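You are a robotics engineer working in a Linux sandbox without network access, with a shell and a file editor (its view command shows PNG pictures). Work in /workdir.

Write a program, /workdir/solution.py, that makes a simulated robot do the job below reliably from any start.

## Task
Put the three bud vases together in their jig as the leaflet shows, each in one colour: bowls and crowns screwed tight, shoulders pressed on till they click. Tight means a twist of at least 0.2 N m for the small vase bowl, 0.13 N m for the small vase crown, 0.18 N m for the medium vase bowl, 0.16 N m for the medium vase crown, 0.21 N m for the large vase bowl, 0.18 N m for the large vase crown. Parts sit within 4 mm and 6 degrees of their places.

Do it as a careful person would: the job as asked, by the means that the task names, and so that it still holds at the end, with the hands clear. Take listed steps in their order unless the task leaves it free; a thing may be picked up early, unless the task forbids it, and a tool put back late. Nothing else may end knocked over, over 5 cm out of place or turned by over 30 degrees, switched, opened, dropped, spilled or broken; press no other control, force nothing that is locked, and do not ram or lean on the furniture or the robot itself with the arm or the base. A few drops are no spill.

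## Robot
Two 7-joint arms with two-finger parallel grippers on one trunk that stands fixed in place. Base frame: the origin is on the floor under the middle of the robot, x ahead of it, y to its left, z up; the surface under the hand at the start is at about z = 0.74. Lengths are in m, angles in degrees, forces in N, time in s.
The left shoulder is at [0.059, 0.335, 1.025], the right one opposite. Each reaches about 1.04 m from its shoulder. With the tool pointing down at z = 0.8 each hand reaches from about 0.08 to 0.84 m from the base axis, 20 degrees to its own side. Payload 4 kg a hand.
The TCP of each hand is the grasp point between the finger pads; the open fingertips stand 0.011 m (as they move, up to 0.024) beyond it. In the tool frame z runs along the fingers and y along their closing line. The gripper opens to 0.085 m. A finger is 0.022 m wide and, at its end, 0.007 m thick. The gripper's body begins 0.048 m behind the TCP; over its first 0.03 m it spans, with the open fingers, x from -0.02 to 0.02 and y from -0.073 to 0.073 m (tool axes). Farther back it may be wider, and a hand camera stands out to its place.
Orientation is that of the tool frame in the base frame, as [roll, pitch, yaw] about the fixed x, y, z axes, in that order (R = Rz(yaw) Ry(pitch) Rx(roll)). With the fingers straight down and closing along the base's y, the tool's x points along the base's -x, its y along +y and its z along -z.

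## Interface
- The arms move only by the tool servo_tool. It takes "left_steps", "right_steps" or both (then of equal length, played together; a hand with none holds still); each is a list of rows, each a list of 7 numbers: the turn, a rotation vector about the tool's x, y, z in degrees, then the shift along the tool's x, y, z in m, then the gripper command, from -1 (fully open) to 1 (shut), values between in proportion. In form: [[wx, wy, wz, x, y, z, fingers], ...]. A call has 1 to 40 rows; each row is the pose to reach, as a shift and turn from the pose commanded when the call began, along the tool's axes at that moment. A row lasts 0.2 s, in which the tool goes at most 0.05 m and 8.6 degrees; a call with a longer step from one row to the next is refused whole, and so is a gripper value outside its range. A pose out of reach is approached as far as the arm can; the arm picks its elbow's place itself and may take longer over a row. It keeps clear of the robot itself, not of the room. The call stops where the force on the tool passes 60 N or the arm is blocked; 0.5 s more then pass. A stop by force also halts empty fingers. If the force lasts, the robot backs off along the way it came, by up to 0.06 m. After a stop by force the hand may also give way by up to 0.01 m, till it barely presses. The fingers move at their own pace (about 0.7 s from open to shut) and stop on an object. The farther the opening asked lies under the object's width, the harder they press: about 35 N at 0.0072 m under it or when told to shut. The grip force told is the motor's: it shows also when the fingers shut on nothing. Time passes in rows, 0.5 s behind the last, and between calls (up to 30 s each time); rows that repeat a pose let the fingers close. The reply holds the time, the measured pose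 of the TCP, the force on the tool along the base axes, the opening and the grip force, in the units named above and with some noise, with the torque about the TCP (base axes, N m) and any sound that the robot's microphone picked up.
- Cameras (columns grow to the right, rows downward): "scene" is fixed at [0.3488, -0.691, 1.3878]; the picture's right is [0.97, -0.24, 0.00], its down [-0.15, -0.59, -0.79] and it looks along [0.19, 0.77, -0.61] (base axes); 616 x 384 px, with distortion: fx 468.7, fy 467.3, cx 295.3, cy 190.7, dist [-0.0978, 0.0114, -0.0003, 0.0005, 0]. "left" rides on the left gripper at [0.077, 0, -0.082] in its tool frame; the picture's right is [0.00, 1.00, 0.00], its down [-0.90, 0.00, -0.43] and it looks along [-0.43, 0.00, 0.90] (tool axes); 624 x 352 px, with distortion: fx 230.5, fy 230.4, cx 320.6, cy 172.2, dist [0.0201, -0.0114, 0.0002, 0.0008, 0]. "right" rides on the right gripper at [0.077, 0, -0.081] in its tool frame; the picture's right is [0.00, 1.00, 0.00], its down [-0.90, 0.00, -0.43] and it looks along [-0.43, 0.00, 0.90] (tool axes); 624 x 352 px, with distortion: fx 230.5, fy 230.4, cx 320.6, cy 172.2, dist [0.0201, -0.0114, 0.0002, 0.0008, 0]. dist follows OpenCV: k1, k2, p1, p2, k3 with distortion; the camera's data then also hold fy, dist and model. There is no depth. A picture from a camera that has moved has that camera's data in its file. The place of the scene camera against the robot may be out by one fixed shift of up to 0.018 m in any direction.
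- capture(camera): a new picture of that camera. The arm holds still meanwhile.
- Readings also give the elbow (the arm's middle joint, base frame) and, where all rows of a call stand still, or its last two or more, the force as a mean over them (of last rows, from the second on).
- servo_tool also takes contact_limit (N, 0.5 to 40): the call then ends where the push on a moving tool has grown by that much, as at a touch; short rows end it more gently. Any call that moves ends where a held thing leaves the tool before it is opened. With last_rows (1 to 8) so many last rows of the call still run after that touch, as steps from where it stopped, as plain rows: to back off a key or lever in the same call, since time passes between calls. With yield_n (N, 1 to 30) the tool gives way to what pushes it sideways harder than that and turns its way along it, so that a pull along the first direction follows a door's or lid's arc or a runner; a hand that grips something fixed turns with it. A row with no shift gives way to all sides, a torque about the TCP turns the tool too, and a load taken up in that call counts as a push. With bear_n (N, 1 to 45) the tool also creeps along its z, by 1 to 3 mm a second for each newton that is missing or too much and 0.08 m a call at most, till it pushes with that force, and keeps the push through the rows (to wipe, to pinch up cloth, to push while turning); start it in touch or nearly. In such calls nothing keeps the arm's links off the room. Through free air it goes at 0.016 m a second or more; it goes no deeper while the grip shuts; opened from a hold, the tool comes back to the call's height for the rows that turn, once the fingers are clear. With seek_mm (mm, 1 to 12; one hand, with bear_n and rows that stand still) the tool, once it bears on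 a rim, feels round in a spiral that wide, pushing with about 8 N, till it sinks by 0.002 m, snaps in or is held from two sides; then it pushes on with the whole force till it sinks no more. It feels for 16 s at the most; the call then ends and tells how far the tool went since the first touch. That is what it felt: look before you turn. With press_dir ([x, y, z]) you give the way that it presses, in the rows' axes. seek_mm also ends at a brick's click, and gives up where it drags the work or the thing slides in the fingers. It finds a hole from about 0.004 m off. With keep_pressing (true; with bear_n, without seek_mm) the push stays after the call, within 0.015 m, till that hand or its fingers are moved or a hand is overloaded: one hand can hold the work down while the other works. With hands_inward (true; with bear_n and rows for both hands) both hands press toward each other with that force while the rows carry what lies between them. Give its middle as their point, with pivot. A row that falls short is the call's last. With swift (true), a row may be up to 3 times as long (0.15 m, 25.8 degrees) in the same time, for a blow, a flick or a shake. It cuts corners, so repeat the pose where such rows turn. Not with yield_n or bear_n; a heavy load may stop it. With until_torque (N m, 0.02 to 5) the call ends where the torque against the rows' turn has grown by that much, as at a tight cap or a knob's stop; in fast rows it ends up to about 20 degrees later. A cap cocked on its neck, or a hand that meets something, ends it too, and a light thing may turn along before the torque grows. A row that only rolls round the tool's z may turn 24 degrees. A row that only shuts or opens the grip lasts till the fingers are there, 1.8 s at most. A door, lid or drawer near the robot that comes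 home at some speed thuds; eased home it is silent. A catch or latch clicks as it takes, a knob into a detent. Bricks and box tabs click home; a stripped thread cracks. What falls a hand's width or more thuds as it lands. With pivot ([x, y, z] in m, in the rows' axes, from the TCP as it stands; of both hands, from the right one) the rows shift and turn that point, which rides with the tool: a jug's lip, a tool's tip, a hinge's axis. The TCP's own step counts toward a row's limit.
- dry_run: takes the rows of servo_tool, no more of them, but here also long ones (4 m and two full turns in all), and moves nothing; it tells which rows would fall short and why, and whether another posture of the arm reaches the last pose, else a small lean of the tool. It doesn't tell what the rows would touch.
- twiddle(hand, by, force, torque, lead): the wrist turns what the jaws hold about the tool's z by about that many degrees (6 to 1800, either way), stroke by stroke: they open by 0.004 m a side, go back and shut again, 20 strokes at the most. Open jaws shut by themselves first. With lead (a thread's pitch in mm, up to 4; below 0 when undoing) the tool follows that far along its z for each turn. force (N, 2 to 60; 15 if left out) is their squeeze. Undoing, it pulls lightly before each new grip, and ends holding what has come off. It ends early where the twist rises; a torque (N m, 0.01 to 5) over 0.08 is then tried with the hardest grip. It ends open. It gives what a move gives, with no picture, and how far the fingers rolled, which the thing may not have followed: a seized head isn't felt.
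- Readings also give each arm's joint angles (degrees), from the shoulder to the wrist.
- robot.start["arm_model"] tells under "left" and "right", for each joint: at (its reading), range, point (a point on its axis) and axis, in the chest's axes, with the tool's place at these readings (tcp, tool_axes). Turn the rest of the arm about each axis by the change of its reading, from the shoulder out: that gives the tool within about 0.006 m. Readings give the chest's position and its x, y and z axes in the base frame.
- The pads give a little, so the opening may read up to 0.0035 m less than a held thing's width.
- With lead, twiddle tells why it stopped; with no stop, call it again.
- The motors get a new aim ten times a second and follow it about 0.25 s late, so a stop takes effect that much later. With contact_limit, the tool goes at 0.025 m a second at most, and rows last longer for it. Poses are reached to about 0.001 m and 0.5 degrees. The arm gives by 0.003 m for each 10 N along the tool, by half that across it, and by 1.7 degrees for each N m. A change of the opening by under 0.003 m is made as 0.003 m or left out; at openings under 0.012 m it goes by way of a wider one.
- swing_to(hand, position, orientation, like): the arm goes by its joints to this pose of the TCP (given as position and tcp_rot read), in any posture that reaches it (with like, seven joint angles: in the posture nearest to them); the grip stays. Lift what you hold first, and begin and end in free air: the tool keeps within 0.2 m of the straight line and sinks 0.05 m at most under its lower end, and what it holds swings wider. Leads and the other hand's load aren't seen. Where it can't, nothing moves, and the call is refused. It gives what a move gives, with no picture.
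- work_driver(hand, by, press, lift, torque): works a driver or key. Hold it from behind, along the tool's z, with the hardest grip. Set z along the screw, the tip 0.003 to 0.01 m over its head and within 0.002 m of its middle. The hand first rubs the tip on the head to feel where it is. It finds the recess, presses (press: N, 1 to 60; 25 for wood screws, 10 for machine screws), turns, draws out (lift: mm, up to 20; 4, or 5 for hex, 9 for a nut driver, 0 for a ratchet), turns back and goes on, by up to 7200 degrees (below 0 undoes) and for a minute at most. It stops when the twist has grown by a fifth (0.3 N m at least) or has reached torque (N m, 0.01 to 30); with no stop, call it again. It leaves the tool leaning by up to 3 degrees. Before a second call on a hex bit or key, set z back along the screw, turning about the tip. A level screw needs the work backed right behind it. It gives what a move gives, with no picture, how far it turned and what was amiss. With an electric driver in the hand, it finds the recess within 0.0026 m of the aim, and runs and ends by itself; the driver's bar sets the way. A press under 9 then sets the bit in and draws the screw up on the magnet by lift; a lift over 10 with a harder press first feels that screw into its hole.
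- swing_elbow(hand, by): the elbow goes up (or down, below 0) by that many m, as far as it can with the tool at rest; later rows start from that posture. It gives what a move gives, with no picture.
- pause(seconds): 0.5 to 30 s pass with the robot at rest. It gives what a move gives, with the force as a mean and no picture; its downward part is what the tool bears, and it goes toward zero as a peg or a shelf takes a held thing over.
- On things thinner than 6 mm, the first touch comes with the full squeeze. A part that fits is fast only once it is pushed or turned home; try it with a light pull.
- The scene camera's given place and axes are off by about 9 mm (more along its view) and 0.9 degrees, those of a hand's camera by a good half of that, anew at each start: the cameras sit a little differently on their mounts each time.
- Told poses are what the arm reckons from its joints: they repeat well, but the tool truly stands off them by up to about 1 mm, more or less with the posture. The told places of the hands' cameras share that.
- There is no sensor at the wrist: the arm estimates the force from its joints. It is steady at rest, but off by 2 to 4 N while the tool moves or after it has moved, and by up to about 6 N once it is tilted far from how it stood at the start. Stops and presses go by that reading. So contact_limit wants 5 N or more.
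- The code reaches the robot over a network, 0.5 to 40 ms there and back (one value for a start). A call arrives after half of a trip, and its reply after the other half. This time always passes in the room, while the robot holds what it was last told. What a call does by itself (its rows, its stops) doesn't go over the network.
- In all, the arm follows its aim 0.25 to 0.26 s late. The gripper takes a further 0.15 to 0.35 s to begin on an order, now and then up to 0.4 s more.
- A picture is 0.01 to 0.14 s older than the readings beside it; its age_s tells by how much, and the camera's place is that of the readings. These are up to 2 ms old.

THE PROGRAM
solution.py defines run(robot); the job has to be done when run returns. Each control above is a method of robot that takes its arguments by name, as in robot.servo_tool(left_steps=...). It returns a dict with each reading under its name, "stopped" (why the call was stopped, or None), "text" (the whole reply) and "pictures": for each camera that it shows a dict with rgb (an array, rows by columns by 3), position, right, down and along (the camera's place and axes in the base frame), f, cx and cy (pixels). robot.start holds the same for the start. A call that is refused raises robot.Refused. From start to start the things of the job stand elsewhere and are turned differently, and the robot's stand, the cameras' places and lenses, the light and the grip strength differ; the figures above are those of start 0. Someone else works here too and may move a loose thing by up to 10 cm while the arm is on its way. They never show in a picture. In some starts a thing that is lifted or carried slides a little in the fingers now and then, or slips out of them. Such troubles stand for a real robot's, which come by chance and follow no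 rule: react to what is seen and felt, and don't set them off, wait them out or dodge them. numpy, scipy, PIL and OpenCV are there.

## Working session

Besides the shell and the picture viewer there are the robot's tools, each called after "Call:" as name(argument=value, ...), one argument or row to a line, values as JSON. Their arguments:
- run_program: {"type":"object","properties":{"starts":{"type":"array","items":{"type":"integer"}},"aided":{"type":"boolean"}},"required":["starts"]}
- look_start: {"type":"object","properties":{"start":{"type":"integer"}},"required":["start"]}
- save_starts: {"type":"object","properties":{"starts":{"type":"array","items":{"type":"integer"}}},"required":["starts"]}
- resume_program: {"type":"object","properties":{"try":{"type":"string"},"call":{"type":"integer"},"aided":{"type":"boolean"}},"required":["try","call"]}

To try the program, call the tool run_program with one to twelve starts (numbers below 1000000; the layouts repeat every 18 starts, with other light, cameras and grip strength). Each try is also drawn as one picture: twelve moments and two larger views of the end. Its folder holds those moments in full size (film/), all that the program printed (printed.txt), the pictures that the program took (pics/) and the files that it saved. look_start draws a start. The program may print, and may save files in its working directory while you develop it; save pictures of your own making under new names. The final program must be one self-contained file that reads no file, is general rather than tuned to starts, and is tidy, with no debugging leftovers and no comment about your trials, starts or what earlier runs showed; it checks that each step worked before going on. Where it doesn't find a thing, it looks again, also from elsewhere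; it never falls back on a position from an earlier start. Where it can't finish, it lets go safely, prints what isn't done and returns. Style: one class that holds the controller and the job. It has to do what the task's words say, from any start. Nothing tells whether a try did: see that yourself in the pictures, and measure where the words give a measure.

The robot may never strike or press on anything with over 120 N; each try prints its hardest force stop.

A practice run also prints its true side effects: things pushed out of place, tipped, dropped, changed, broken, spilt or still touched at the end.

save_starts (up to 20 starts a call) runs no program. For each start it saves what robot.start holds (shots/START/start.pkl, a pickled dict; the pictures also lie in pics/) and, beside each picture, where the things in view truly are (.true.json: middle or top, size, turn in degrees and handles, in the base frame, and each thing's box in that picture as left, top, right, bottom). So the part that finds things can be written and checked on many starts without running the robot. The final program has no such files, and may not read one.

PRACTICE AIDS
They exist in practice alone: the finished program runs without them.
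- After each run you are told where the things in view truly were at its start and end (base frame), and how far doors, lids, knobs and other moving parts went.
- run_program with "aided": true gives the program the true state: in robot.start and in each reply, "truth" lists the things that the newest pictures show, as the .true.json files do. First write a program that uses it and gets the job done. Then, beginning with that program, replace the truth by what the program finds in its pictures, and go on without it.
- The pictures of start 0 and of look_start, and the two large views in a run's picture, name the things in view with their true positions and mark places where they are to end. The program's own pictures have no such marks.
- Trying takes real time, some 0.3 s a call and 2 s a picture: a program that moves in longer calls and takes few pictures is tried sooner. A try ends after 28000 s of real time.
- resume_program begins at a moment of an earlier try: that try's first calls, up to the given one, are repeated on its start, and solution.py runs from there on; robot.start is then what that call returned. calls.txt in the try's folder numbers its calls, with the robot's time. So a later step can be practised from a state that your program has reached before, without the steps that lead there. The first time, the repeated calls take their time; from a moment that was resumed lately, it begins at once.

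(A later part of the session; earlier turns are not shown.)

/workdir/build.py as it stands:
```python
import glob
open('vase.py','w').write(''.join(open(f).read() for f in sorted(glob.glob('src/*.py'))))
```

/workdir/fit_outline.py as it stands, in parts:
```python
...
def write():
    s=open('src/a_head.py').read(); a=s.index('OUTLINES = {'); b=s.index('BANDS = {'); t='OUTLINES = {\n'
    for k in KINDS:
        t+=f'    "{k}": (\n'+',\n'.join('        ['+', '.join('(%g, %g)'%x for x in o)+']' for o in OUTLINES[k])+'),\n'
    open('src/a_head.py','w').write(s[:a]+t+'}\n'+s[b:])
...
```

```bash
cd /workdir; cat src/e_find.py; cat t15.py; cat mkdev.py; cat devlog.py
```

```text
    # ------------------------------------------------------------------ finding parts

    def nearest(self, views, point, count=4):
        """The closest views that show a point."""
        views = [view for view in views if (point - view.camera[:3, 3]) @ view.camera[:3, 2] > 0.05
                 and sample(np.uint8(view.clear), self.project(view, point[None, None])).all()]
        return sorted(views, key=lambda view: np.linalg.norm(view.camera[:3, 3] - point))[:count]

    def refit(self, part, pose, views, blurs=(2.5, 0.8)):
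        """Slide and turn a resting part to where the views show it; returns its pose and the likeness."""
        turns = part.kind == "foot" or 5 < tilt_of(pose) < 175
        motion, likeness = self.fit([(part, pose)], views, [10, 10, 0, 0, 0, 20 * turns], self.known(part), blurs=blurs)
        return motion @ pose, likeness

    def strays(self, views):
        """The middles of the lumps of brass that the views agree on and that no known part explains."""
        centre = self.jig["left"][:3, 3]
        points = centre + np.r_[box_points([[-0.34, -0.62, 0.006], [0.5, 0.62, 0.012]], 0.006),
                                box_points([[-0.34, -0.62, 0.02], [0.5, 0.62, 0.032]], 0.006),
                                box_points([[-0.05, -0.15, 0.04], [0.05, 0.15, 0.2]], 0.006)]
        votes = np.zeros(len(points))
        for view in views:
            box = (0, 0, *view.body.shape[::-1])
            placed = [(part, part.pose) for part in self.known()
                      if (part.pose[:3, 3] - view.camera[:3, 3]) @ view.camera[:3, 2] > 0.05]
            clear = view.clear & ~self.dots(view) & (cv2.dilate(self.draw(view, placed, box, 1)[..., 0], disc(3)) == 0)
            verdict = np.pad(clear * np.where(cv2.dilate(view.body, disc(1)) > 0.4, 1, -99), 1)
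            column, row = np.int32(np.clip(self.project(view, points) + 1.5, 0, np.add(box[2:], 1))).T
            depth = (points - view.camera[:3, 3]) @ view.camera[:3, 2]
            votes += verdict[row, column] * ((depth > 0.05) & (depth < 0.6))
            points, votes = points[votes >= 0], votes[votes >= 0]
        beside = cv2.dilate(np.uint8(self.ground), disc(9))[cells(points)] > 0
        points, lumps = points[beside & (votes >= 2)], []
        density = np.zeros(MAP_SHAPE, np.float32)
        np.add.at(density, cells(points), 1)
        density = cv2.GaussianBlur(density, (0, 0), 2)[cells(points)]
        while len(points) and density.max() > 0.2:
            distance = np.linalg.norm(points[:, :2] - points[density.argmax(), :2], axis=1)
            lumps.append(points[distance < 0.025].mean(0))
            points, density = points[distance > 0.032], density[distance > 0.032]
        inside = cv2.erode(np.uint8(self.ground), disc(3))
        return sorted(lumps, key=lambda lump: not inside[cells(lump)])

    def identify(self, lump, views, tumbled):
        """Which missing part, and in which pose, best explains a lump: (likeness, part, pose)."""
        def best(guesses):
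            rated = [(self.fit([guess], views[:2], [0] * 6, self.known(), blurs=(1,))[1] or -9, *guess)
                     for guess in guesses]
            return [guess for _, *guess in sorted(rated, key=lambda entry: -entry[0])[:5]]

        views, results = self.nearest(views, lump), []
        for part, pose in best((part, frame([*lump[:2], TABLE], [0, 0, yaw])) for part in self.missing()
                               for yaw in ((0, 30) if part.kind == "foot" else (0,))):
            pose, likeness = self.refit(part, pose, views, (5, 2.5, 0.8))
            results.append((likeness or 0, part, pose))
        if tumbled:
            turns = [(0, 0), (180, 0), *product((60, 90, 120), range(0, 360, 30))]
            for part, pose in best((part, frame(lump, [0, 0, yaw]) @ frame(turn=[0, tilt, 0])
                                    @ frame([0, 0, -part.height / 2])) for part in self.missing() for tilt, yaw in turns):
                loose = [15, 15, 15, 40, 40, 20 * (part.kind == "foot")]
                pose = self.fit([(part, pose)], views, loose, self.known(), pose, (6, 3, 1))[0] @ pose
                pose, likeness = self.refit(part, self.at_rest(part, pose), views, (0.8,))
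                results.append(((likeness or 0) - 0.04, part, pose))
        return max(results, key=lambda result: result[0])

    @staticmethod
    def at_rest(part, pose):
        """A fitted pose, made true where the part evidently stands on an end or touches the table."""
        centre, yaw, tilt = middle(part, pose), heading(pose[:3, 0]), tilt_of(pose)
        if tilt < 12 or tilt > 168:
            over = 180 * (tilt > 90 and part.kind != "stem")
            pose = frame(centre, [0, 0, yaw]) @ frame(turn=[over, 0, 0]) @ frame([0, 0, -part.height / 2])
        gap = min(apply(pose, part.skin)[:, 2].min(), pose[2, 3]) - TABLE
        return shifted(pose, [0, 0, -gap]) if gap < 0.005 else pose

    def seated(self, part, views):
        """Whether the views show a part on its seat, as the top of its vase; None if they do not show the place."""
        vase, seat = self.vase(part), self.seat(part)
        if not all(self.on_seat(below) for below in vase):
            return False
        placed = [(below, below.pose) for below in vase] + [(part, seat)]
        views, others = self.nearest(views, middle(part, seat)), self.known(part, *vase)
        windows = [w for w in (self.window(view, placed, others) for view in views) if w]
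        if not windows:
            return None
        return bool(self.likeness(placed, windows) > max(self.likeness(placed[:-1], windows), 0.5))

    def recognise(self, views):
        """Check the loose parts against the views, and find the missing ones among the stray brass."""
        self.map_bench(views)
        for part in self.known():
            close = [view for view in self.nearest(views, middle(part, part.pose))
                     if np.linalg.norm(view.camera[:3, 3] - part.pose[:3, 3]) < 0.42]
            if not self.on_seat(part) and len(close) >= 2:
                pose, likeness = self.refit(part, part.pose, close)
                if likeness is not None:
                    part.pose = pose if likeness > 0.6 else None
        for tumbled, least in ((False, 0.8), (False, 0.76), (True, 0.72), (True, 0.56)):
            for part in self.missing() if tumbled else []:
                if self.seated(part, views):
                    part.pose = self.seat(part)
            for lump in self.strays(views)[:4 + 3 * len(self.missing())] if self.missing() else []:
                if self.missing() and not self.taken(lump):
                    likeness, part, pose = self.identify(lump, views, tumbled)
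                    if likeness > least and not self.taken(middle(part, pose)):
                        part.pose, part.turned, part.clicked = pose, 0, False
        self.map_bench([])
        tall = cv2.morphologyEx(np.uint8(~self.ground), cv2.MORPH_OPEN, np.ones((15, 15), np.uint8))
        tall[:cells(self.jig["left"][:3, 3])[0]] = 0
        self.backdrop = np.minimum(np.maximum.accumulate(tall, 0).cumsum(0) * CELL * LEAFLET_SLOPE, LEAFLET_TOP)
        self.backdrop[np.flatnonzero(self.ground.any(1))[-1]:] = 0.6

    def taken(self, point):
        """Whether a point lies well within a known part."""
        return any(np.linalg.norm(point - middle(part, part.pose)) < 0.8 * part.radius + 0.008 for part in self.known())

    def missing(self):
        return [part for part in self.parts if part.pose is None and part not in self.abandoned]

    def lose(self, part, why="is to be looked for"):
        """Forget where a part is; returns the error that tells why."""
        self.trail, part.pose, part.joined = np.r_[part.pose[:2, 3], TABLE + 0.015], None, False
        return RuntimeError(f"the {part.name} {why}")

    def map_bench(self, views):
        """Learn how far the table's top goes, and where the wall is."""
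        spots = np.dstack([*(np.indices(MAP_SHAPE) * CELL + MAP_CORNER[:, None, None]), np.full(MAP_SHAPE, TABLE)])
        for view in views:
            share, way = cv2.blur(np.float32(view.table), (7, 7)), spots - view.camera[:3, 3]
            vote = np.float32(share > 0.95) - (share < 0.6) * cv2.erode(np.uint8(view.clear & (view.body < 0.1)), disc(6))
            near = (way @ view.camera[:3, 2] > 0.1) & (np.linalg.norm(way, axis=2) < 0.6)
            self.bench += sample(vote, self.project(view, spots)) * near
        self.bench[self.relief(0.012) > TABLE + MM] = 99
        ground = ndimage.binary_fill_holes(cv2.morphologyEx(np.uint8(self.bench > 0.5), cv2.MORPH_CLOSE, disc(5)))
        labels = ndimage.label(ground)[0]
        self.ground = labels == labels[cells(self.jig["left"][:3, 3])]
        rows = self.ground.sum(0)
        self.wall = max(self.wall, spots[0, rows > 0.4 * rows.max(), 1].max())

    def sweep(self, hand, turn=0):
        """Views of this hand's half of the bench."""
        views = []
        for x, y, pitch in ((-0.17, 0.1, 15), (-0.02, 0.12, 15), (0.13, 0.1, 40),
                            (0.13, 0.36, 40), (-0.02, 0.36, 15), (-0.17, 0.36, 15)):
            place = self.jig[hand][:3, 3] + [x, y * SIDE[hand], 0.2]
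            place[1] = min(place[1], self.wall - 0.16)
            for lean in (pitch, pitch - 15):
                if self.travel(hand, self.within_reach(hand, tool_pose(place, turn * SIDE[hand], lean))):
                    views.append(self.look(hand))
                    self.map_bench(views[-1:])
                    break
        return views

    def inspect(self, point, distance):
        """Up to three views of a point, from different sides."""
        hand = min(SIDE, key=lambda hand: self.stretch(hand, tool_pose(point, 0)) - 0.05 * (hand == self.busy))
        views, self.opening[hand] = [], OPEN
        for yaw, pitch in ((-115, -10), (0, -10), (115, -10), (0, 20), (-60, 30), (60, 30), (0, 50), (-30, 50), (30, 50)):
            pose = tool_pose(point, yaw + self.bearing(hand, point), pitch) @ frame([0, 0, -distance])
            pose = self.within_reach(hand, pose)
            sight = apply(np.linalg.inv(pose), point) - EYE
            if (len(views) < 3 and sight @ [-0.43, 0, 0.9] > 0.87 * np.linalg.norm(sight)
                    and self.rise(self.walled(self.relief(0.024), 4), apply(pose, gripper_points(OPEN))) < 0.1
                    and self.travel(hand, pose)):
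                views.append(self.look(hand))
        return views

    def search(self, views=()):
        """Find the missing parts: in these views or about their last place, then all over the bench, twice."""
        for turn in (None, 0, 25):
            if not self.missing():
                return
            if turn is not None:
                views = self.sweep("left", turn) + self.sweep("right", turn)
            elif not views and self.trail is not None:
                views = self.inspect(self.trail, 0.17)
            self.recognise(views)
            for lump in self.strays(views)[:3] if self.missing() else []:
                if self.missing():
                    self.recognise(self.inspect(lump, 0.12))

    def review(self):
        """Look the vases over from well above; the parts that are not seen in them are lost."""
        self.park()
        views = self.inspect(self.jig["left"][:3, 3] + [0, 0, 0.1], 0.2)
        for size in range(3):
            vase = [part for part in self.parts[size::3] if self.on_seat(part)]
            while vase and self.seated(vase[-1], views) is False:
                print(self.lose(vase.pop(), "is not seen in its vase"))

    def survey(self):
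        """Calibrate both cameras, find the parts and map the bench."""
        self.find_jig()
        for hand in SIDE:
            self.unwind(hand)
            self.square_up(hand)
        self.busy, views = "right", []
        for hand in SIDE:
            own = self.calibrate(hand) + self.sweep(hand)
            self.solve_mount(hand, own)
            views += own
        self.bench[:] = 0
        self.search(views)
"""offline: right tumbled parts at random places"""
from t_plan import *
SIDEREST={'foot':113,'stem':107,'bowl':58,'shoulder':122,'crown':68}
def lay(A,p,xy,tilt,lean):
    pose=frame([*xy,TABLE],[0,0,lean])@frame(turn=[0,tilt,0])@frame([0,0,-p.height/2]); return shifted(pose,[0,0,TABLE-min(apply(pose,p.skin)[:,2].min(),pose[2,3])])
def settle(A,p,pose):
    t=tilt_of(pose); lo={'foot':60,'stem':30,'bowl':20,'shoulder':50,'crown':28}[p.kind]; hi={'foot':170,'stem':150,'bowl':125,'shoulder':165,'crown':125}[p.kind]
    if p.kind=='stem' and t>hi: t=0
    t=0 if t<lo else 180 if t>hi else SIDEREST[p.kind]
    return lay(A,p,middle(p,pose)[:2],t,heading(pose[:3,2]))
rng=np.random.default_rng(int(sys.argv[1])); T0=time.time(); N=F=0
while time.time()-T0<float(sys.argv[2]):
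    k=rng.choice([0,1,3,5,12,13]); A=real(k); i=rng.integers(15); p=A.parts[i]
    for q in A.parts[:i]: q.pose=A.seat(q); q.joined=True
    j=A.jig['left'][:2,3]
    while True:
        u=rng.random(); xy=p.pose[:2,3]*u+A.seat(p)[:2,3]*(1-u)+rng.normal(0,.06,2); up=p.kind in('bowl','crown') and rng.random()<.4
        pose=lay(A,p,xy,180 if up else SIDEREST[p.kind],rng.uniform(0,360))
        if A.rise(A.walled(A.relief(0,skip=[p]),1),apply(pose,p.skin))<.001 and A.ground[cells(apply(pose,p.skin))].all(): break
    p.pose=pose; s='%d %-20s at %s tilt %3.0f lean %4.0f: '%(k,p.name,(xy-j).round(2),tilt_of(pose),heading(pose[:3,2])); t=time.time(); ok=False
    for n in range(7):
        if A.plan_joining(p): ok=True; break
        q,plan=p,A.plan_moving(p,A.joiners(p)); place=middle(p,p.pose)
        for o in sorted(A.known(p),key=lambda o:np.linalg.norm(middle(o,o.pose)-place)):
            if not plan and not A.on_seat(o) and np.linalg.norm(middle(o,o.pose)-place)<.14: q,plan=o,A.plan_moving(o,A.joiners(o),place)
        if not plan: s+='NOPLAN'; break
        q.tried.append(yaw_of(plan.tool)); e=plan.goal@plan.held; s+='%s%s%d>%d(%d) '%('' if q is p else '*',plan.hand[0],round(pitch_of(plan.tool)),plan.pitch,tilt_of(e)); q.pose=settle(A,q,e)
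    N+=1; F+=not ok; print(('ok   ' if ok else 'FAIL ')+s,'%.0fs'%(time.time()-t),flush=True)
print(F,'of',N)
"""solution.py = the program plus (dev only) a log that goes to log.txt"""
import sys
exec(open('build.py').read())
s=open('vase.py').read()
if 'final' not in sys.argv:
    s=s[:s.index('def run(robot):')]+'''def run(robot):
    import sys, contextlib; sys.path.insert(0, '/workdir'); import devlog
    with open('log.txt', 'w') as f, contextlib.redirect_stdout(f):
        devlog.main(robot, SimpleNamespace(**globals()))
    print(''.join(l for l in open('log.txt') if l.startswith(('stopped', 'not joined', 'all three')) or 'END' in l or 'Error' in l))
'''
open('solution.py','w').write(s)
"""Development only: the assembler with a log that compares its beliefs with the truth (when aided)."""
import time, traceback, numpy as np, dev
MAXT=2000
class Cut(Exception): pass
def make(V):
    globals().update({k:v for k,v in vars(V).items() if not k.startswith('__')})
    def sh(p): return p.name.replace(' vase','')
    def r(x,n=1): return np.round(np.asarray(x,float),n).tolist()
    def extra(rep): return [l[:230].replace('(left hand)','').replace('(right hand)','').replace(': the force on the tool changed by as much as was asked',' touch').split('; the commanded')[0] for l in rep['text'].split('\n') if not l.startswith(('left_','right_','chest','time_s','left joints','right joints','stops so far','hardest'))]
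    class L(V.VaseAssembler):
        def log(s,*a): print('%6.1f #%d'%(s.reading['time_s'],s.robot.n),*a,flush=True)
        def err(s,part,pose):
            t=s.robot.truth.get(part.name)
            if not t: return ''
            e='err%s tilt %s'%(r((middle(part,pose)-t['centre'])*1000),t.get('tilt'))
            if part.kind=='foot': e+=' dyaw %.1f'%((heading(pose[:3,0])-t['yaw']+30)%60-30)
            return e
        def fit(s,placed,*a,**k):
            s.last=super().fit(placed,*a,**k); return s.last
        def recognise(s,views):
            t=time.time(); m=s.missing(); old=[p.pose for p in s.parts]; super().recognise(views)
            s.log('recognise',len(views),'views %.0fs'%(time.time()-t),'missing',[sh(p) for p in s.missing()],'moved',[sh(p) for p,o in zip(s.parts,old) if o is not None and p.pose is not None and np.linalg.norm(o[:3,3]-p.pose[:3,3])>.004])
            if len(m)<5:
                for p in m:
                    if p.pose is not None: s.log('   found',sh(p),r(p.pose[:3,3],3),'tilt %.0f'%tilt_of(p.pose),s.err(p,p.pose))
            else: s.log('   jig',r(s.jig['left'][:2,3],4),r(s.jig['right'][:2,3],4),'wall %.3f'%s.wall,'tilted',[sh(p) for p in s.known() if tilt_of(p.pose)>1])
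        def confirm(s,part,view):
            s.last=(None,None)
            try: d=super().confirm(part,view)
            except RuntimeError: s.log('   confirm LOST',s.last[1]); raise
            s.log('   confirm %.2f'%(s.last[1] or 0),r(d[:2]*1000),s.err(part,part.pose),'w %.4f'%view.width); return d
        def pick(s,part,plan):
            s.log('PICK',sh(part),plan.hand,r(plan.tool[:3,3],3),'yaw %.0f pitch %.0f->%.0f'%(wrap(yaw_of(plan.tool)),pitch_of(plan.tool),plan.pitch),'w',plan.width,'to',r(plan.goal[:2,3],2) if hasattr(plan,'goal') else 'seat')
            return super().pick(part,plan)
        def measure(s,hand,vase,views):
            l=super().measure(hand,vase,views); s.log('   measure %.2f'%l,r(s.play[vase[0].size][:2]*1000),s.err(vase[-1],vase[-1].pose),'| held',s.err(s.load,s.tool(hand)@s.load.held)); return l
        def seated(s,part,views):
            s.ls=[]; t=super().seated(part,views)
            if s.ls: s.log('   seated',sh(part),t,r(s.ls,2))
            return t
        def likeness(s,*a):
            l=super().likeness(*a); s.ls=getattr(s,'ls',[])[-3:]+[l]; return l
        def plan_moving(s,part,*a):
            t=time.process_time(); p=super().plan_moving(part,*a); t=time.process_time()-t
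            if t>2 or not p: s.log('   plan_moving',sh(part),bool(p),'%.1fs'%t)
            return p
        def servo(s,hand,poses,**o):
            part=s.load
            try: return super().servo(hand,poses,**o)
            finally:
                e=[x[:60] if 'as much as was asked' in x else x for x in extra(s.reading)]; near=part is not None and np.linalg.norm((s.tool(hand)@part.held-s.seat(part,hand))[:2,3])<.01
                if (o and (near or e)) or e or 'bear_n' in o: s.log('   servo',o,'gap %.1f'%(s.gap(hand,part)) if near else 'z %.4f'%s.tool(hand)[2,3],'F',s.reading[hand+'_force'],e)
                if hand=='left': s.tight=min(getattr(s,'tight',1),s.wall-s.reading['left_elbow'][1])
        def twiddle(s,hand,part,by):
            t=super().twiddle(hand,part,by); s.log('   twiddle',by,extra(s.reading)); return t
        def sweep(s,*a):
            s.sweeps=getattr(s,'sweeps',0)+1
            if s.sweeps>8: raise Cut('too many sweeps')
            return super().sweep(*a)
        def advance(s,part):
            part.tries=getattr(part,'tries',0)+1
            if s.reading['time_s']>MAXT or part.tries>8: raise Cut('cut off')
            return super().advance(part)
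        def square_up(s,hand):
            q=s.angles(hand); super().square_up(hand)
            if (q!=s.angles(hand)).any(): s.log('   square_up',hand,r(q,0),r(s.angles(hand),0),extra(s.reading))
    return L
def main(robot,V):
    robot=dev.Recorder(robot); t=time.time(); A=make(V)(robot)
    try: A.run()
    except Cut as e: print('stopped: DEV',e)
    except Exception: traceback.print_exc(); print(traceback.format_exc())
    A.log('END real %.0fs cpu %.0fs elbow-wall %.3f'%(time.time()-t,time.process_time(),getattr(A,'tight',1)),{k:(v[0],round(v[1])) for k,v in robot.spent.items()})
```

```bash
cd /workdir; python3 mkdev.py final; python3 lint.py; tail -5 solution.py; grep -n "devlog\|open(" solution.py; cp -r src v/src_019
```

```text
long lines: [300, 620, 833, 904, 932, 1019, 1124, 1141, 1144, 1279]
        print("not joined: " + ", ".join(undone) if undone else "all three vases are put together")


def run(robot):
    VaseAssembler(robot).run()
```

Call:
run_program(
  starts=[2,4,6,7],
)

```text
start 2: the program ran to its end; ended at 2392 s after 997 calls; force stops 0; side effects: none; picture: runs/019_start2/film.png
truly, at the start (base frame, m): small vase foot middle [0.518, 0.339, 0.768], turned -164.0 degrees; small vase stem middle [0.545, 0.398, 0.75], turned 100.0 degrees; medium vase foot middle [0.348, 0.149, 0.771], turned -168.0 degrees; medium vase stem middle [0.582, 0.198, 0.751], turned -118.0 degrees; large vase foot middle [0.824, 0.371, 0.774], turned 117.0 degrees; large vase stem middle [0.462, 0.121, 0.753], turned -22.0 degrees; small vase bowl middle [0.684, -0.104, 0.757], turned 83.0 degrees; small vase shoulder middle [0.766, -0.37, 0.759], turned -35.0 degrees; small vase crown middle [0.724, 0.046, 0.754], turned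 -21.0 degrees; medium vase bowl middle [0.585, -0.28, 0.759], turned 107.0 degrees; medium vase shoulder middle [0.39, 0.06, 0.762], turned -94.0 degrees; medium vase crown middle [0.379, -0.25, 0.755], turned -114.0 degrees; large vase bowl middle [0.47, -0.019, 0.761], turned 104.0 degrees; large vase shoulder middle [0.714, 0.21, 0.764], turned 11.0 degrees; large vase crown middle [0.631, 0.009, 0.757], turned 77.0 degrees; leaflet middle [0.915, -0.105, 0.873], turned -85.0 degrees
truly, at the end (base frame, m): small vase foot middle [0.562, 0.08, 0.778], turned -151.0 degrees; small vase stem middle [0.562, 0.08, 0.789], turned 93.0 degrees; medium vase foot middle [0.562, -0.02, 0.781], turned -149.0 degrees; medium vase stem middle [0.562, -0.02, 0.794], turned -43.0 degrees; large vase foot middle [0.561, -0.12, 0.784], turned 150.0 degrees; large vase stem middle [0.561, -0.121, 0.799], turned -14.0 degrees; small vase bowl middle [0.562, 0.08, 0.816], turned 10.0 degrees; small vase shoulder middle [0.562, 0.08, 0.848], turned -39.0 degrees; small vase crown middle [0.562, 0.08, 0.875], turned -24.0 degrees; medium vase bowl middle [0.562, -0.02, 0.825], turned 82.0 degrees; medium vase shoulder middle [0.562, -0.02, 0.861], turned -123.0 degrees; medium vase crown middle [0.562, -0.02, 0.892], turned -129.0 degrees; large vase bowl middle [0.478, -0.036, 0.762], turned 55.0 degrees; large vase shoulder middle [0.714, 0.21, 0.764], turned 11.0 degrees; large vase crown middle [0.631, 0.009, 0.757], turned 77.0 degrees
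joined the small vase foot
joined the medium vase foot
joined the large vase foot
joined the small vase stem
joined the medium vase stem
joined the large vase stem
joined the small vase bowl
joined the medium vase bowl
setback: the large vase bowl slipped out of the fingers
setback: the large vase bowl cannot be taken
setback: the large vase bowl cannot be taken
setback: the large vase bowl cannot be taken
setback: the large vase bowl cannot be taken
setback: the large vase bowl cannot be taken
setback: the large vase bowl cannot be taken
setback: the large vase bowl cannot be taken
setback: the large vase bowl cannot be taken
setback: the large vase bowl cannot be taken
setback: the large vase bowl cannot be taken
setback: the large vase bowl cannot be taken
setback: the large vase bowl cannot be taken
setback: the large vase bowl cannot be taken
setback: the large vase bowl cannot be taken
gave up on the large vase bowl
joined the small vase shoulder
joined the medium vase shoulder
joined the small vase crown
joined the medium vase crown
the large vase stem is not seen in its vase
joined the large vase stem
the large vase stem is not seen in its vase
joined the large vase stem
the large vase stem is not seen in its vase
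joined the large vase stem
the large vase stem is not seen in its vase
joined the large vase stem
the large vase stem is not seen in its vase
joined the large vase stem
the large vase stem is not seen in its vase
joined the large vase stem
the large vase stem is not seen in its vase
joined the large vase stem
the large vase stem is not seen in its vase
joined the large vase stem
the large vase stem is not seen in its vase
joined the large vase stem
the large vase stem is not seen in its vase
joined the large vase stem
the large vase stem is not seen in its vase
joined the large vase stem
the large vase stem is not seen in its vase
joined the large vase stem
the large vase stem is not seen in its vase
joined the large vase stem
the large vase stem is not seen in its vase
joined the large vase stem
the large vase stem is not seen in its vase
joined the large vase stem
the large vase stem is not seen in its vase
gave up on the large vase stem
not joined: large vase stem, large vase bowl, large vase shoulder, large vase crown

start 4: the program ran to its end; ended at 8184 s after 2438 calls; force stops 1, the hardest at 69 N; side effects: none; picture: runs/019_start4/film.png
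truly, at the start (base frame, m): small vase foot middle [0.665, 0.146, 0.768], turned -1.0 degrees; small vase stem middle [0.666, -0.005, 0.75], turned -134.0 degrees; medium vase foot middle [0.45, 0.249, 0.771], turned -85.0 degrees; medium vase stem middle [0.48, 0.326, 0.751], turned 110.0 degrees; large vase foot middle [0.579, 0.223, 0.774], turned -164.0 degrees; large vase stem middle [0.78, -0.013, 0.753], turned 67.0 degrees; small vase bowl middle [0.718, -0.335, 0.757], turned 172.0 degrees; small vase shoulder middle [0.655, -0.414, 0.759], turned 114.0 degrees; small vase crown middle [0.483, -0.039, 0.754], turned 141.0 degrees; medium vase bowl middle [0.398, -0.026, 0.759], turned -142.0 degrees; medium vase shoulder middle [0.454, 0.14, 0.762], turned 22.0 degrees; medium vase crown middle [0.886, -0.333, 0.755], turned -172.0 degrees; large vase bowl middle [0.637, -0.263, 0.761], turned 10.0 degrees; large vase shoulder middle [0.434, -0.196, 0.764], turned 42.0 degrees; large vase crown middle [0.66, 0.315, 0.757], turned -173.0 degrees
truly, at the end (base frame, m): medium vase shoulder middle [0.562, -0.02, 0.861], turned -6.0 degrees; medium vase crown middle [0.562, -0.02, 0.892], turned -147.0 degrees; large vase shoulder middle [0.562, -0.12, 0.875], turned -3.0 degrees; large vase crown middle [0.562, -0.12, 0.91], turned 68.0 degrees
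joined the small vase foot
joined the medium vase foot
joined the large vase foot
joined the small vase stem
joined the medium vase stem
joined the large vase stem
joined the small vase bowl
joined the medium vase bowl
joined the large vase bowl
joined the small vase shoulder
joined the medium vase shoulder
joined the large vase shoulder
setback: the small vase crown has left the fingers
setback: the small vase crown does not run on its thread
setback: the small vase crown is not where it was
setback: the small vase crown is not found
setback: the small vase crown cannot be taken
setback: the small vase crown is not found
gave up on the small vase crown
joined the medium vase crown
setback: the arm fell short
setback: stopped in row 2 (left hand): the force on the tool passed its limit at 69 N (the readings are from after the stop); the commanded pose is now the measured one
setback: the large vase crown is not between the fingers
joined the large vase crown
the small vase shoulder is not seen in its vase
joined the small vase shoulder
the small vase shoulder is not seen in its vase
the small vase bowl is not seen in its vase
the small vase stem is not seen in its vase
the small vase foot is not seen in its vase
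setback: the small vase foot is not where it was
setback: the small vase foot is not where it was
setback: the small vase foot cannot be taken
setback: the small vase foot is not where it was
setback: the small vase foot cannot be taken
setback: the small vase foot cannot be taken
setback: the small vase foot cannot be taken
setback: the small vase foot cannot be taken
setback: the small vase foot cannot be taken
setback: the small vase foot cannot be taken
setback: the small vase foot cannot be taken
setback: the small vase foot cannot be taken
setback: the small vase foot cannot be taken
setback: the small vase foot cannot be taken
setback: the small vase foot cannot be taken
gave up on the small vase foot
not joined: small vase foot, small vase stem, small vase bowl, small vase shoulder, small vase crown

start 6: the program ran to its end; ended at 1477 s after 608 calls; force stops 0; side effects: none; picture: runs/019_start6/film.png
truly, at the start (base frame, m): small vase foot middle [0.561, 0.368, 0.768], turned -151.0 degrees; small vase stem middle [0.525, -0.085, 0.75], turned 44.0 degrees; medium vase foot middle [0.649, 0.153, 0.771], turned 103.0 degrees; medium vase stem middle [0.721, -0.117, 0.751], turned -61.0 degrees; large vase foot middle [0.84, 0.262, 0.774], turned -2.0 degrees; large vase stem middle [0.69, 0.019, 0.753], turned -93.0 degrees; small vase bowl middle [0.828, -0.382, 0.757], turned -75.0 degrees; small vase shoulder middle [0.744, -0.433, 0.759], turned 135.0 degrees; small vase crown middle [0.475, 0.143, 0.754], turned -32.0 degrees; medium vase bowl middle [0.519, -0.387, 0.759], turned 91.0 degrees; medium vase shoulder middle [0.754, 0.14, 0.762], turned 109.0 degrees; medium vase crown middle [0.783, -0.043, 0.755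], turned -81.0 degrees; large vase bowl middle [0.752, -0.279, 0.761], turned -25.0 degrees; large vase shoulder middle [0.615, -0.3, 0.764], turned -163.0 degrees; large vase crown middle [0.46, 0.246, 0.757], turned 123.0 degrees
truly, at the end (base frame, m): small vase foot middle [0.612, 0.03, 0.778], turned -150.0 degrees; small vase stem middle [0.612, 0.03, 0.789], turned 38.0 degrees; medium vase foot middle [0.611, -0.071, 0.781], turned 90.0 degrees; medium vase stem middle [0.612, -0.07, 0.794], turned -79.0 degrees; large vase foot middle [0.612, -0.17, 0.784], turned -150.0 degrees; large vase stem middle [0.612, -0.169, 0.799], turned -154.0 degrees; small vase bowl middle [0.612, 0.03, 0.816], turned -121.0 degrees; small vase shoulder middle [0.612, 0.03, 0.848], turned 142.0 degrees; small vase crown middle [0.612, 0.03, 0.875], turned -9.0 degrees; medium vase bowl middle [0.611, -0.071, 0.825], turned 66.0 degrees; medium vase shoulder middle [0.611, -0.071, 0.861], turned 19.0 degrees; medium vase crown middle [0.611, -0.071, 0.893], turned -94.0 degrees; large vase bowl middle [0.612, -0.17, 0.833], turned -29.0 degrees; large vase shoulder middle [0.612, -0.17, 0.875], turned -161.0 degrees; large vase crown middle [0.612, -0.17, 0.91], turned 7.0 degrees; leaflet middle [0.965, -0.069, 0.873], turned -90.0 degrees
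joined the small vase foot
setback: the medium vase foot is not where it was
joined the medium vase foot
setback: the large vase foot does not go into its place
joined the large vase foot
joined the small vase stem
joined the medium vase stem
joined the large vase stem
setback: the small vase bowl does not go into its place
joined the small vase bowl
setback: the medium vase bowl slipped out of the fingers
joined the medium vase bowl
joined the large vase bowl
joined the small vase shoulder
joined the medium vase shoulder
joined the large vase shoulder
joined the small vase crown
joined the medium vase crown
setback: the large vase crown slipped out of the fingers
joined the large vase crown
all three vases are put together

start 7: the program ran to its end; ended at 1226 s after 455 calls; force stops 0; side effects: none; picture: runs/019_start7/film.png
truly, at the start (base frame, m): small vase foot middle [0.762, 0.348, 0.768], turned 22.0 degrees; small vase stem middle [0.876, 0.269, 0.75], turned 39.0 degrees; medium vase foot middle [0.49, 0.281, 0.771], turned -142.0 degrees; medium vase stem middle [0.674, 0.432, 0.751], turned -15.0 degrees; large vase foot middle [0.685, 0.158, 0.774], turned 97.0 degrees; large vase stem middle [0.563, 0.362, 0.753], turned 165.0 degrees; small vase bowl middle [0.779, -0.241, 0.757], turned -100.0 degrees; small vase shoulder middle [0.603, -0.443, 0.759], turned -107.0 degrees; small vase crown middle [0.597, 0.199, 0.754], turned -109.0 degrees; medium vase bowl middle [0.399, -0.241, 0.759], turned 119.0 degrees; medium vase shoulder middle [0.676, -0.015, 0.762], turned 153.0 degrees; medium vase crown middle [0.506, -0.243, 0.755], turned 40.0 degrees; large vase bowl middle [0.761, -0.384, 0.761], turned -79.0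 degrees; large vase shoulder middle [0.636, -0.235, 0.764], turned -128.0 degrees; large vase crown middle [0.734, 0.261, 0.757], turned -114.0 degrees
truly, at the end (base frame, m): small vase foot middle [0.562, 0.08, 0.778], turned 27.0 degrees; medium vase foot middle [0.562, -0.019, 0.781], turned -150.0 degrees; large vase foot middle [0.562, -0.12, 0.784], turned 91.0 degrees; large vase stem middle [0.562, -0.119, 0.799], turned 163.0 degrees; small vase bowl middle [0.562, 0.08, 0.816], turned -131.0 degrees; small vase shoulder middle [0.562, 0.08, 0.848], turned -99.0 degrees; small vase crown middle [0.562, 0.08, 0.875], turned -129.0 degrees; medium vase bowl middle [0.562, -0.019, 0.825], turned 105.0 degrees; medium vase shoulder middle [0.562, -0.019, 0.861], turned 126.0 degrees; medium vase crown middle [0.562, -0.02, 0.893], turned 28.0 degrees; large vase bowl middle [0.562, -0.12, 0.833], turned -74.0 degrees; large vase shoulder middle [0.562, -0.12, 0.875], turned -147.0 degrees; large vase crown middle [0.562, -0.12, 0.91], turned 168.0 degrees; leaflet middle [0.93, -0.03, 0.873], turned -90.0 degrees
joined the small vase foot
joined the medium vase foot
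joined the large vase foot
joined the small vase stem
joined the medium vase stem
joined the large vase stem
joined the small vase bowl
joined the medium vase bowl
joined the large vase bowl
joined the small vase shoulder
joined the medium vase shoulder
joined the large vase shoulder
joined the small vase crown
joined the medium vase crown
joined the large vase crown
all three vases are put together
```

View /workdir/runs/019_start2/film.png

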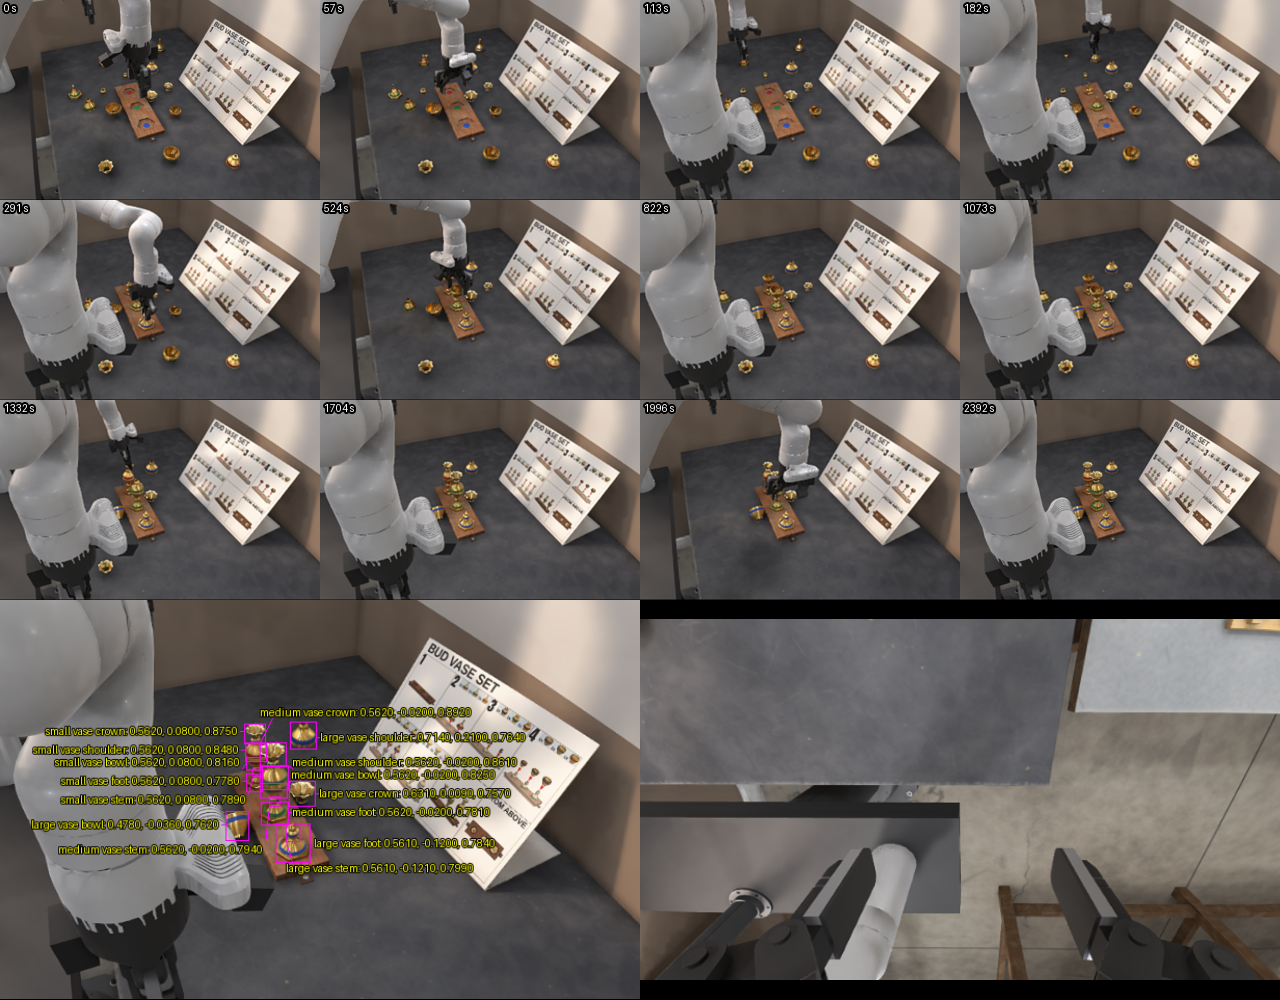

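View /workdir/runs/019_start4/film.png

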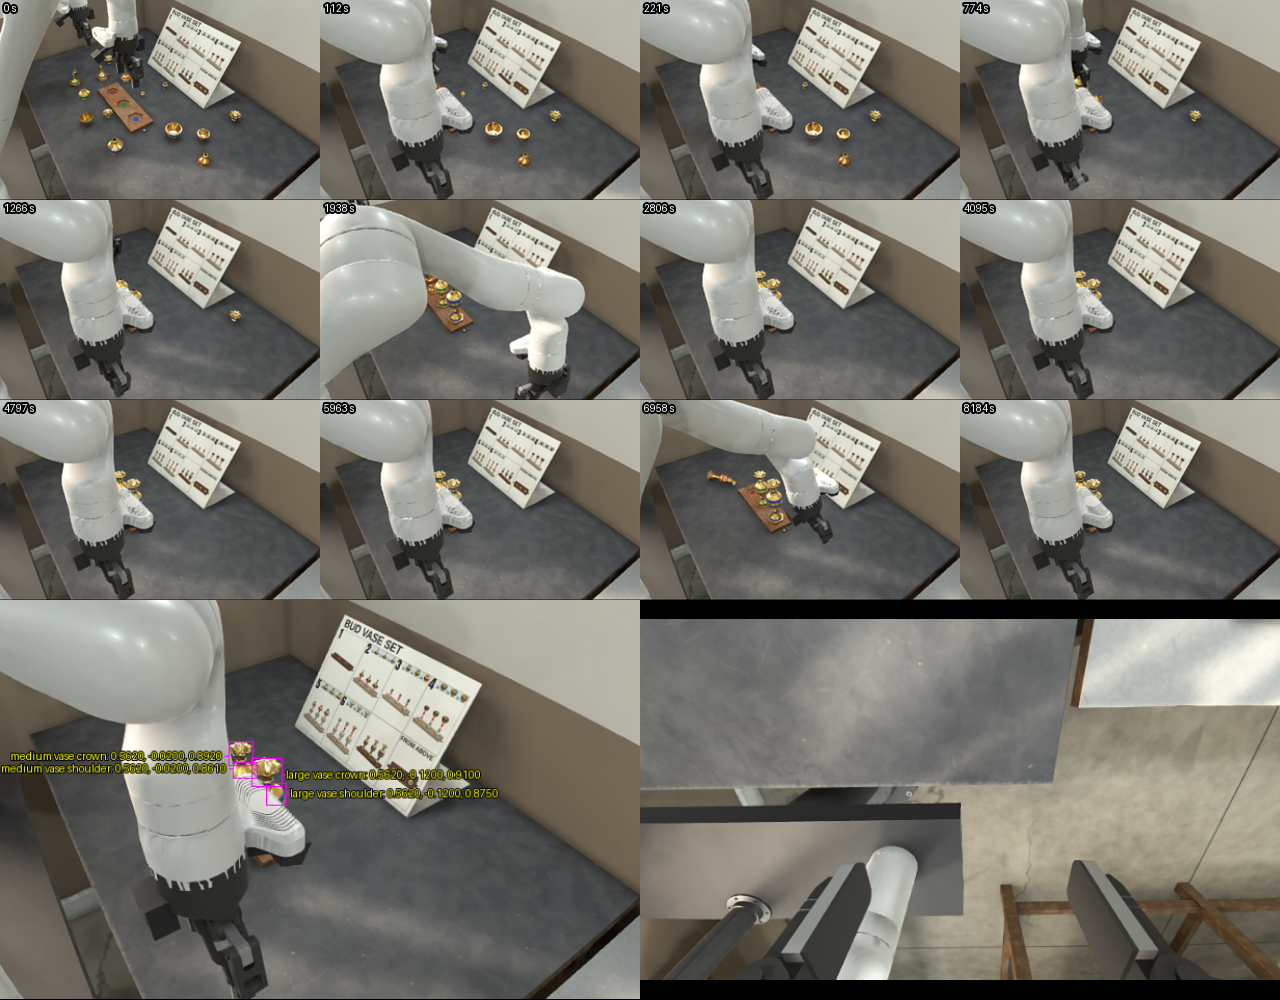

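```bash
cd /workdir; ls runs/019_start4 | head; ls runs/019_start4/pics | wc -l; ls runs/019_start4/pics | head -5; head -5 runs/019_start4/calls.txt | cut -c1-300; grep -n twiddle runs/019_start4/calls.txt | cut -c1-300; cat dev.py rp.py
```

```text
calls.txt
film
film.png
pics
printed.txt
solution.py
2022
000_left.json
000_left.png
000_right.json
000_right.png
000_scene.json
1 4.0 s servo_tool
2 6.9 s servo_tool
3 10.4 s servo_tool
4 13.0 s servo_tool
5 13.0 s capture
196:196 391.7 s twiddle
197:197 432.1 s twiddle
220:220 519.9 s twiddle
221:221 569.9 s twiddle
245:245 661.4 s twiddle
246:246 697.4 s twiddle
358:358 911.6 s twiddle
359:359 913.7 s twiddle
378:378 1012.5 s twiddle
379:379 1072.9 s twiddle
380:380 1134.4 s twiddle
381:381 1195.7 s twiddle
382:382 1265.5 s twiddle
724:724 2208.5 s twiddle
784:784 2385.1 s twiddle
"""Development helpers: record every call, and replay a recording offline."""
import pickle, time, traceback, numpy as np, cv2, glob, json, os
class Recorder:
    def __init__(s, robot):
        s._r = robot; s.start = robot.start; s.Refused = robot.Refused; s.truth = {}; s.n = 0; s.twiddles = []
        s.f = open('calls.pkl', 'wb'); s._log('start', {}, robot.start, 0); s.spent = {}
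    def _log(s, name, kw, rep, dt):
        d = rep
        if isinstance(rep, dict):
            d = dict(rep)
            d['pictures'] = {k: {**p, 'rgb': cv2.imencode('.png', p['rgb'])[1]} for k, p in rep.get('pictures', {}).items()}
            for t in rep.get('truth', []): s.truth[t['name']] = t
        pickle.dump((name, kw, d, dt), s.f); s.f.flush()
    def __getattr__(s, name):
        f = getattr(s._r, name)
        def g(**kw):
            t = time.time(); s.n += 1
            try: rep = f(**kw)
            except s.Refused as e:
                s._log(name, kw, 'REFUSED ' + str(e), 0); raise
            dt = time.time() - t; a = s.spent.setdefault(name, [0, 0]); a[0] += 1; a[1] += dt
            if name == 'twiddle': s.twiddles.append(rep)
            s._log(name, kw, rep, dt); return rep
        return g
def load(path):
    out = []
    with open(os.path.join(path, 'calls.pkl'), 'rb') as f:
        while True:
            try: c = pickle.load(f)
            except (EOFError, pickle.UnpicklingError): return out
            out.append(c)
def unpack(rep):
    d = dict(rep); d['pictures'] = {k: {**p, 'rgb': cv2.imdecode(p['rgb'], 1)} for k, p in rep['pictures'].items()}; return d
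class Diverged(BaseException): pass
class Replayer:
    class Refused(Exception): pass
        s.calls = load(path); s.n = 0; s.truth = {}; s.twiddles = []; s.spent = {}; s.start = s._get(s.calls[0][2])
    def _get(s, rep):
        for t in rep.get('truth', []): s.truth[t['name']] = t
        return unpack(rep)
    def __getattr__(s, name):
        def g(**kw):
            s.n += 1
            if s.n >= len(s.calls) or s.calls[s.n][0] != name: raise Diverged(f'{s.n} {name}')
            rep = s.calls[s.n][2]
            if isinstance(rep, str): raise s.Refused(rep)
            if name == 'twiddle': s.twiddles.append(rep)
            return s._get(rep)
        return g
"""replay a run offline; collects views. usage: from rp import *; A,views=replay(run, until_call)"""
import vase,dev,devlog,contextlib,io,sys
from vase import *
np.set_printoptions(precision=3,suppress=True,linewidth=170)
def replay(run,until=10**9,quiet=True):
    R=dev.Replayer(run); R.calls=R.calls[:until+1]; L=devlog.make(vase); views={}
    class K(L):
        def look(s,h):
            v=super().look(h); views[R.n]=v; v.truth=dict(R.truth); return v
    A=K(R)
    try:
        with contextlib.redirect_stdout(io.StringIO() if quiet else sys.stdout): A.run()
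    except dev.Diverged as e: print('diverged',e)
    return A,views
def tile(v,A=None,placed=None,crop=None,f=1.5):
    m=np.dstack([v.body]*3)*0.6; m=m*(1-v.bands.max(2,keepdims=True))+v.bands; m[~v.clear]*=.5; m[~v.clear]+=(0,.15,.15); m[v.table&(v.body<.1)&(v.free>0)]+=.12
    a=np.uint8(np.clip(v.rgb,0,255)); b=np.uint8(np.clip(m*255,0,255))
    if placed:
        d=A.draw(v,placed,(0,0,624,352),2)[...,0]>.5; e=d^(cv2.erode(np.uint8(d),disc(1))>0); b[e]=(255,0,255)
    if crop: a,b=[x[crop[1]:crop[3],crop[0]:crop[2]] for x in (a,b)]
    return cv2.resize(np.hstack([a,b])[...,::-1],None,fx=f,fy=f)
```

```bash
cd /workdir; sed -n 336,392p runs/019_start4/calls.txt | tr '\n' ';'; echo; ls runs/019_start4/pics | grep png | sed -n 60,140p | tr '\n' ' '; cat runs/019_start4/pics/001_*.json | head -c 600
```

```text
336 832.9 s servo_tool;337 834.0 s servo_tool;338 835.5 s servo_tool;339 839.6 s servo_tool;340 839.6 s capture;341 840.8 s servo_tool;342 845.9 s servo_tool;343 846.0 s capture;344 847.1 s servo_tool;345 848.1 s servo_tool;346 849.0 s servo_tool;347 849.9 s servo_tool;348 851.5 s servo_tool;349 851.5 s capture;350 855.3 s servo_tool;351 855.3 s capture;352 857.1 s servo_tool;353 857.1 s capture;354 858.3 s servo_tool;355 859.2 s servo_tool;356 861.4 s servo_tool;357 864.7 s servo_tool;358 911.6 s twiddle;359 913.7 s twiddle;360 919.2 s servo_tool;361 921.1 s swing_to;362 926.7 s servo_tool;363 926.7 s capture;364 931.1 s servo_tool;365 931.1 s capture;366 935.5 s servo_tool;367 935.5 s capture;368 940.1 s servo_tool;369 940.1 s capture;370 941.3 s servo_tool;371 943.0 s servo_tool;372 943.1 s capture;373 944.2 s servo_tool;374 945.1 s servo_tool;375 946.7 s servo_tool;376 946.7 s capture;377 950.0 s servo_tool;378 1012.5 s twiddle;379 1072.9 s twiddle;380 1134.4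 s twiddle;381 1195.7 s twiddle;382 1265.5 s twiddle;383 1267.3 s servo_tool;384 1272.7 s servo_tool;385 1273.6 s servo_tool;386 1275.5 s servo_tool;387 1277.0 s servo_tool;388 1279.0 s servo_tool;389 1279.0 s capture;390 1282.8 s servo_tool;391 1282.9 s capture;392 1287.2 s servo_tool;
1063_left.png 1065_left.png 1068_left.png 1070_left.png 1072_left.png 1074_left.png 1076_left.png 1078_left.png 1080_left.png 1082_left.png 1084_left.png 1086_left.png 1088_left.png 1090_left.png 1092_left.png 1094_left.png 1096_left.png 1098_left.png 1101_left.png 1103_left.png 1105_left.png 1107_left.png 1109_left.png 1113_right.png 1115_right.png 1117_right.png 1119_right.png 1121_right.png 1123_right.png 1127_left.png 1129_left.png 112_left.png 1131_left.png 1133_left.png 1135_left.png 1137_left.png 1139_left.png 1141_left.png 1143_left.png 1145_left.png 1147_left.png 1149_left.png 1151_left.png 1153_left.png 1155_left.png 1158_right.png 115_left.png 1160_right.png 1162_right.png 1164_right.png 1166_right.png 1168_right.png 1173_left.png 1175_left.png 1177_left.png 1179_left.png 1181_left.png 1183_left.png 1185_left.png 1187_left.png 1189_left.png 1192_left.png 1194_left.png 1196_left.png 1198_left.png 119_left.png 1201_left.png 1203_left.png 1205_left.png 1207_left.png 1209_left.png 1211_left.png 1213_left.png 1215_left.png 1217_left.png 1219_left.png 1221_left.png 1223_left.png 1225_left.png 1227_left.png 1229_left.png cat: 'runs/019_start4/pics/001_*.json': No such file or directory
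```

```bash
cd /workdir; cat > sheet.py <<'E'
"""contact sheet: python3 sheet.py RUN OUT N1 N2 ... (call numbers; optional crop=x0,y0,x1,y1 cols=3 f=1)"""
import sys,glob,cv2,numpy as np
run,out=sys.argv[1:3]; o=dict(a.split('=') for a in sys.argv[3:] if '=' in a); ims=[]
for n in [a for a in sys.argv[3:] if '=' not in a]:
    for f in glob.glob(f'{run}/pics/{int(n):03d}_*.png'):
        im=cv2.imread(f)
        if 'crop' in o: x0,y0,x1,y1=map(int,o['crop'].split(',')); im=im[y0:y1,x0:x1]
        k=float(o.get('f',1)); im=cv2.resize(im,None,fx=k,fy=k,interpolation=cv2.INTER_CUBIC); cv2.putText(im,f.split('/')[-1][:-4],(4,14),0,.5,(0,255,255),1); ims.append(im)
c=int(o.get('cols',3)); ims+=[ims[0]*0]*(-len(ims)%c)
cv2.imwrite(out,np.vstack([np.hstack(ims[i:i+c]) for i in range(0,len(ims),c)]))
E
python3 sheet.py runs/019_start4 v/s.png 343 349 351 353 363 365 367 369 372 376 389 391 crop=170,60,470,352 cols=4 f=1.25
```

```text
(no output)
```

View /workdir/v/s.png

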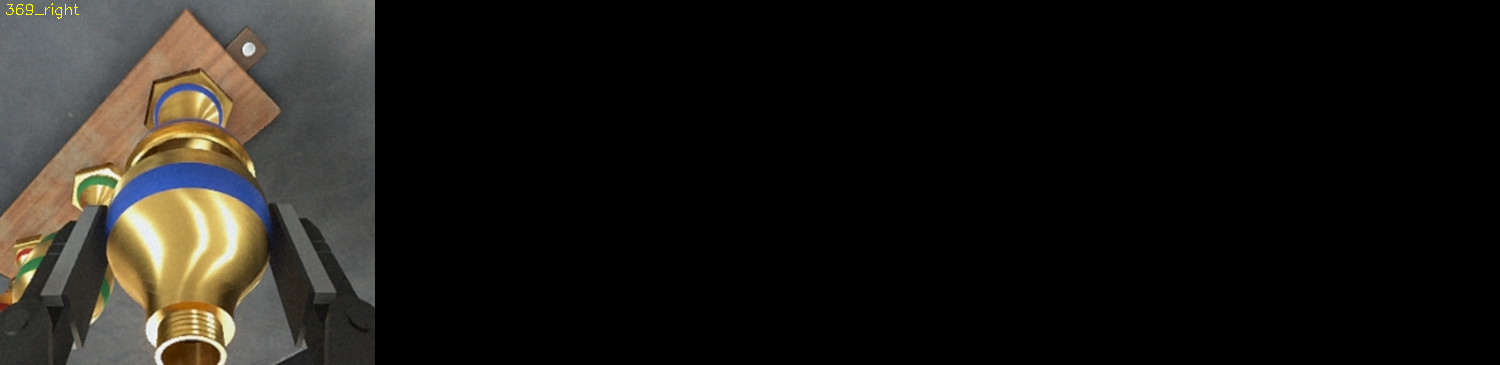

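```bash
cd /workdir; python3 - <<'E'
import re
s=open('sheet.py').read()
s=s.replace("for n in [a","caps=[int(l.split()[0]) for l in open(run+'/calls.txt') if 'capture' in l]; fs=sorted([f for f in glob.glob(run+'/pics/*.png') if '/000_' not in f],key=lambda f:int(f.split('/')[-1].split('_')[0])); print(len(caps),len(fs))\nfor n in [a")
s=s.replace("for f in glob.glob(f'{run}/pics/{int(n):03d}_*.png'):","for f in [fs[caps.index(int(n))]]:").replace("f.split('/')[-1][:-4]","n+' '+f.split('/')[-1][:-4]")
open('sheet.py','w').write(s)
E
python3 sheet.py runs/019_start4 v/s.png 343 349 351 353 363 365 367 369 372 376 389 391 crop=170,60,470,352 cols=4 f=1.25
```

```text
1008 1008
```

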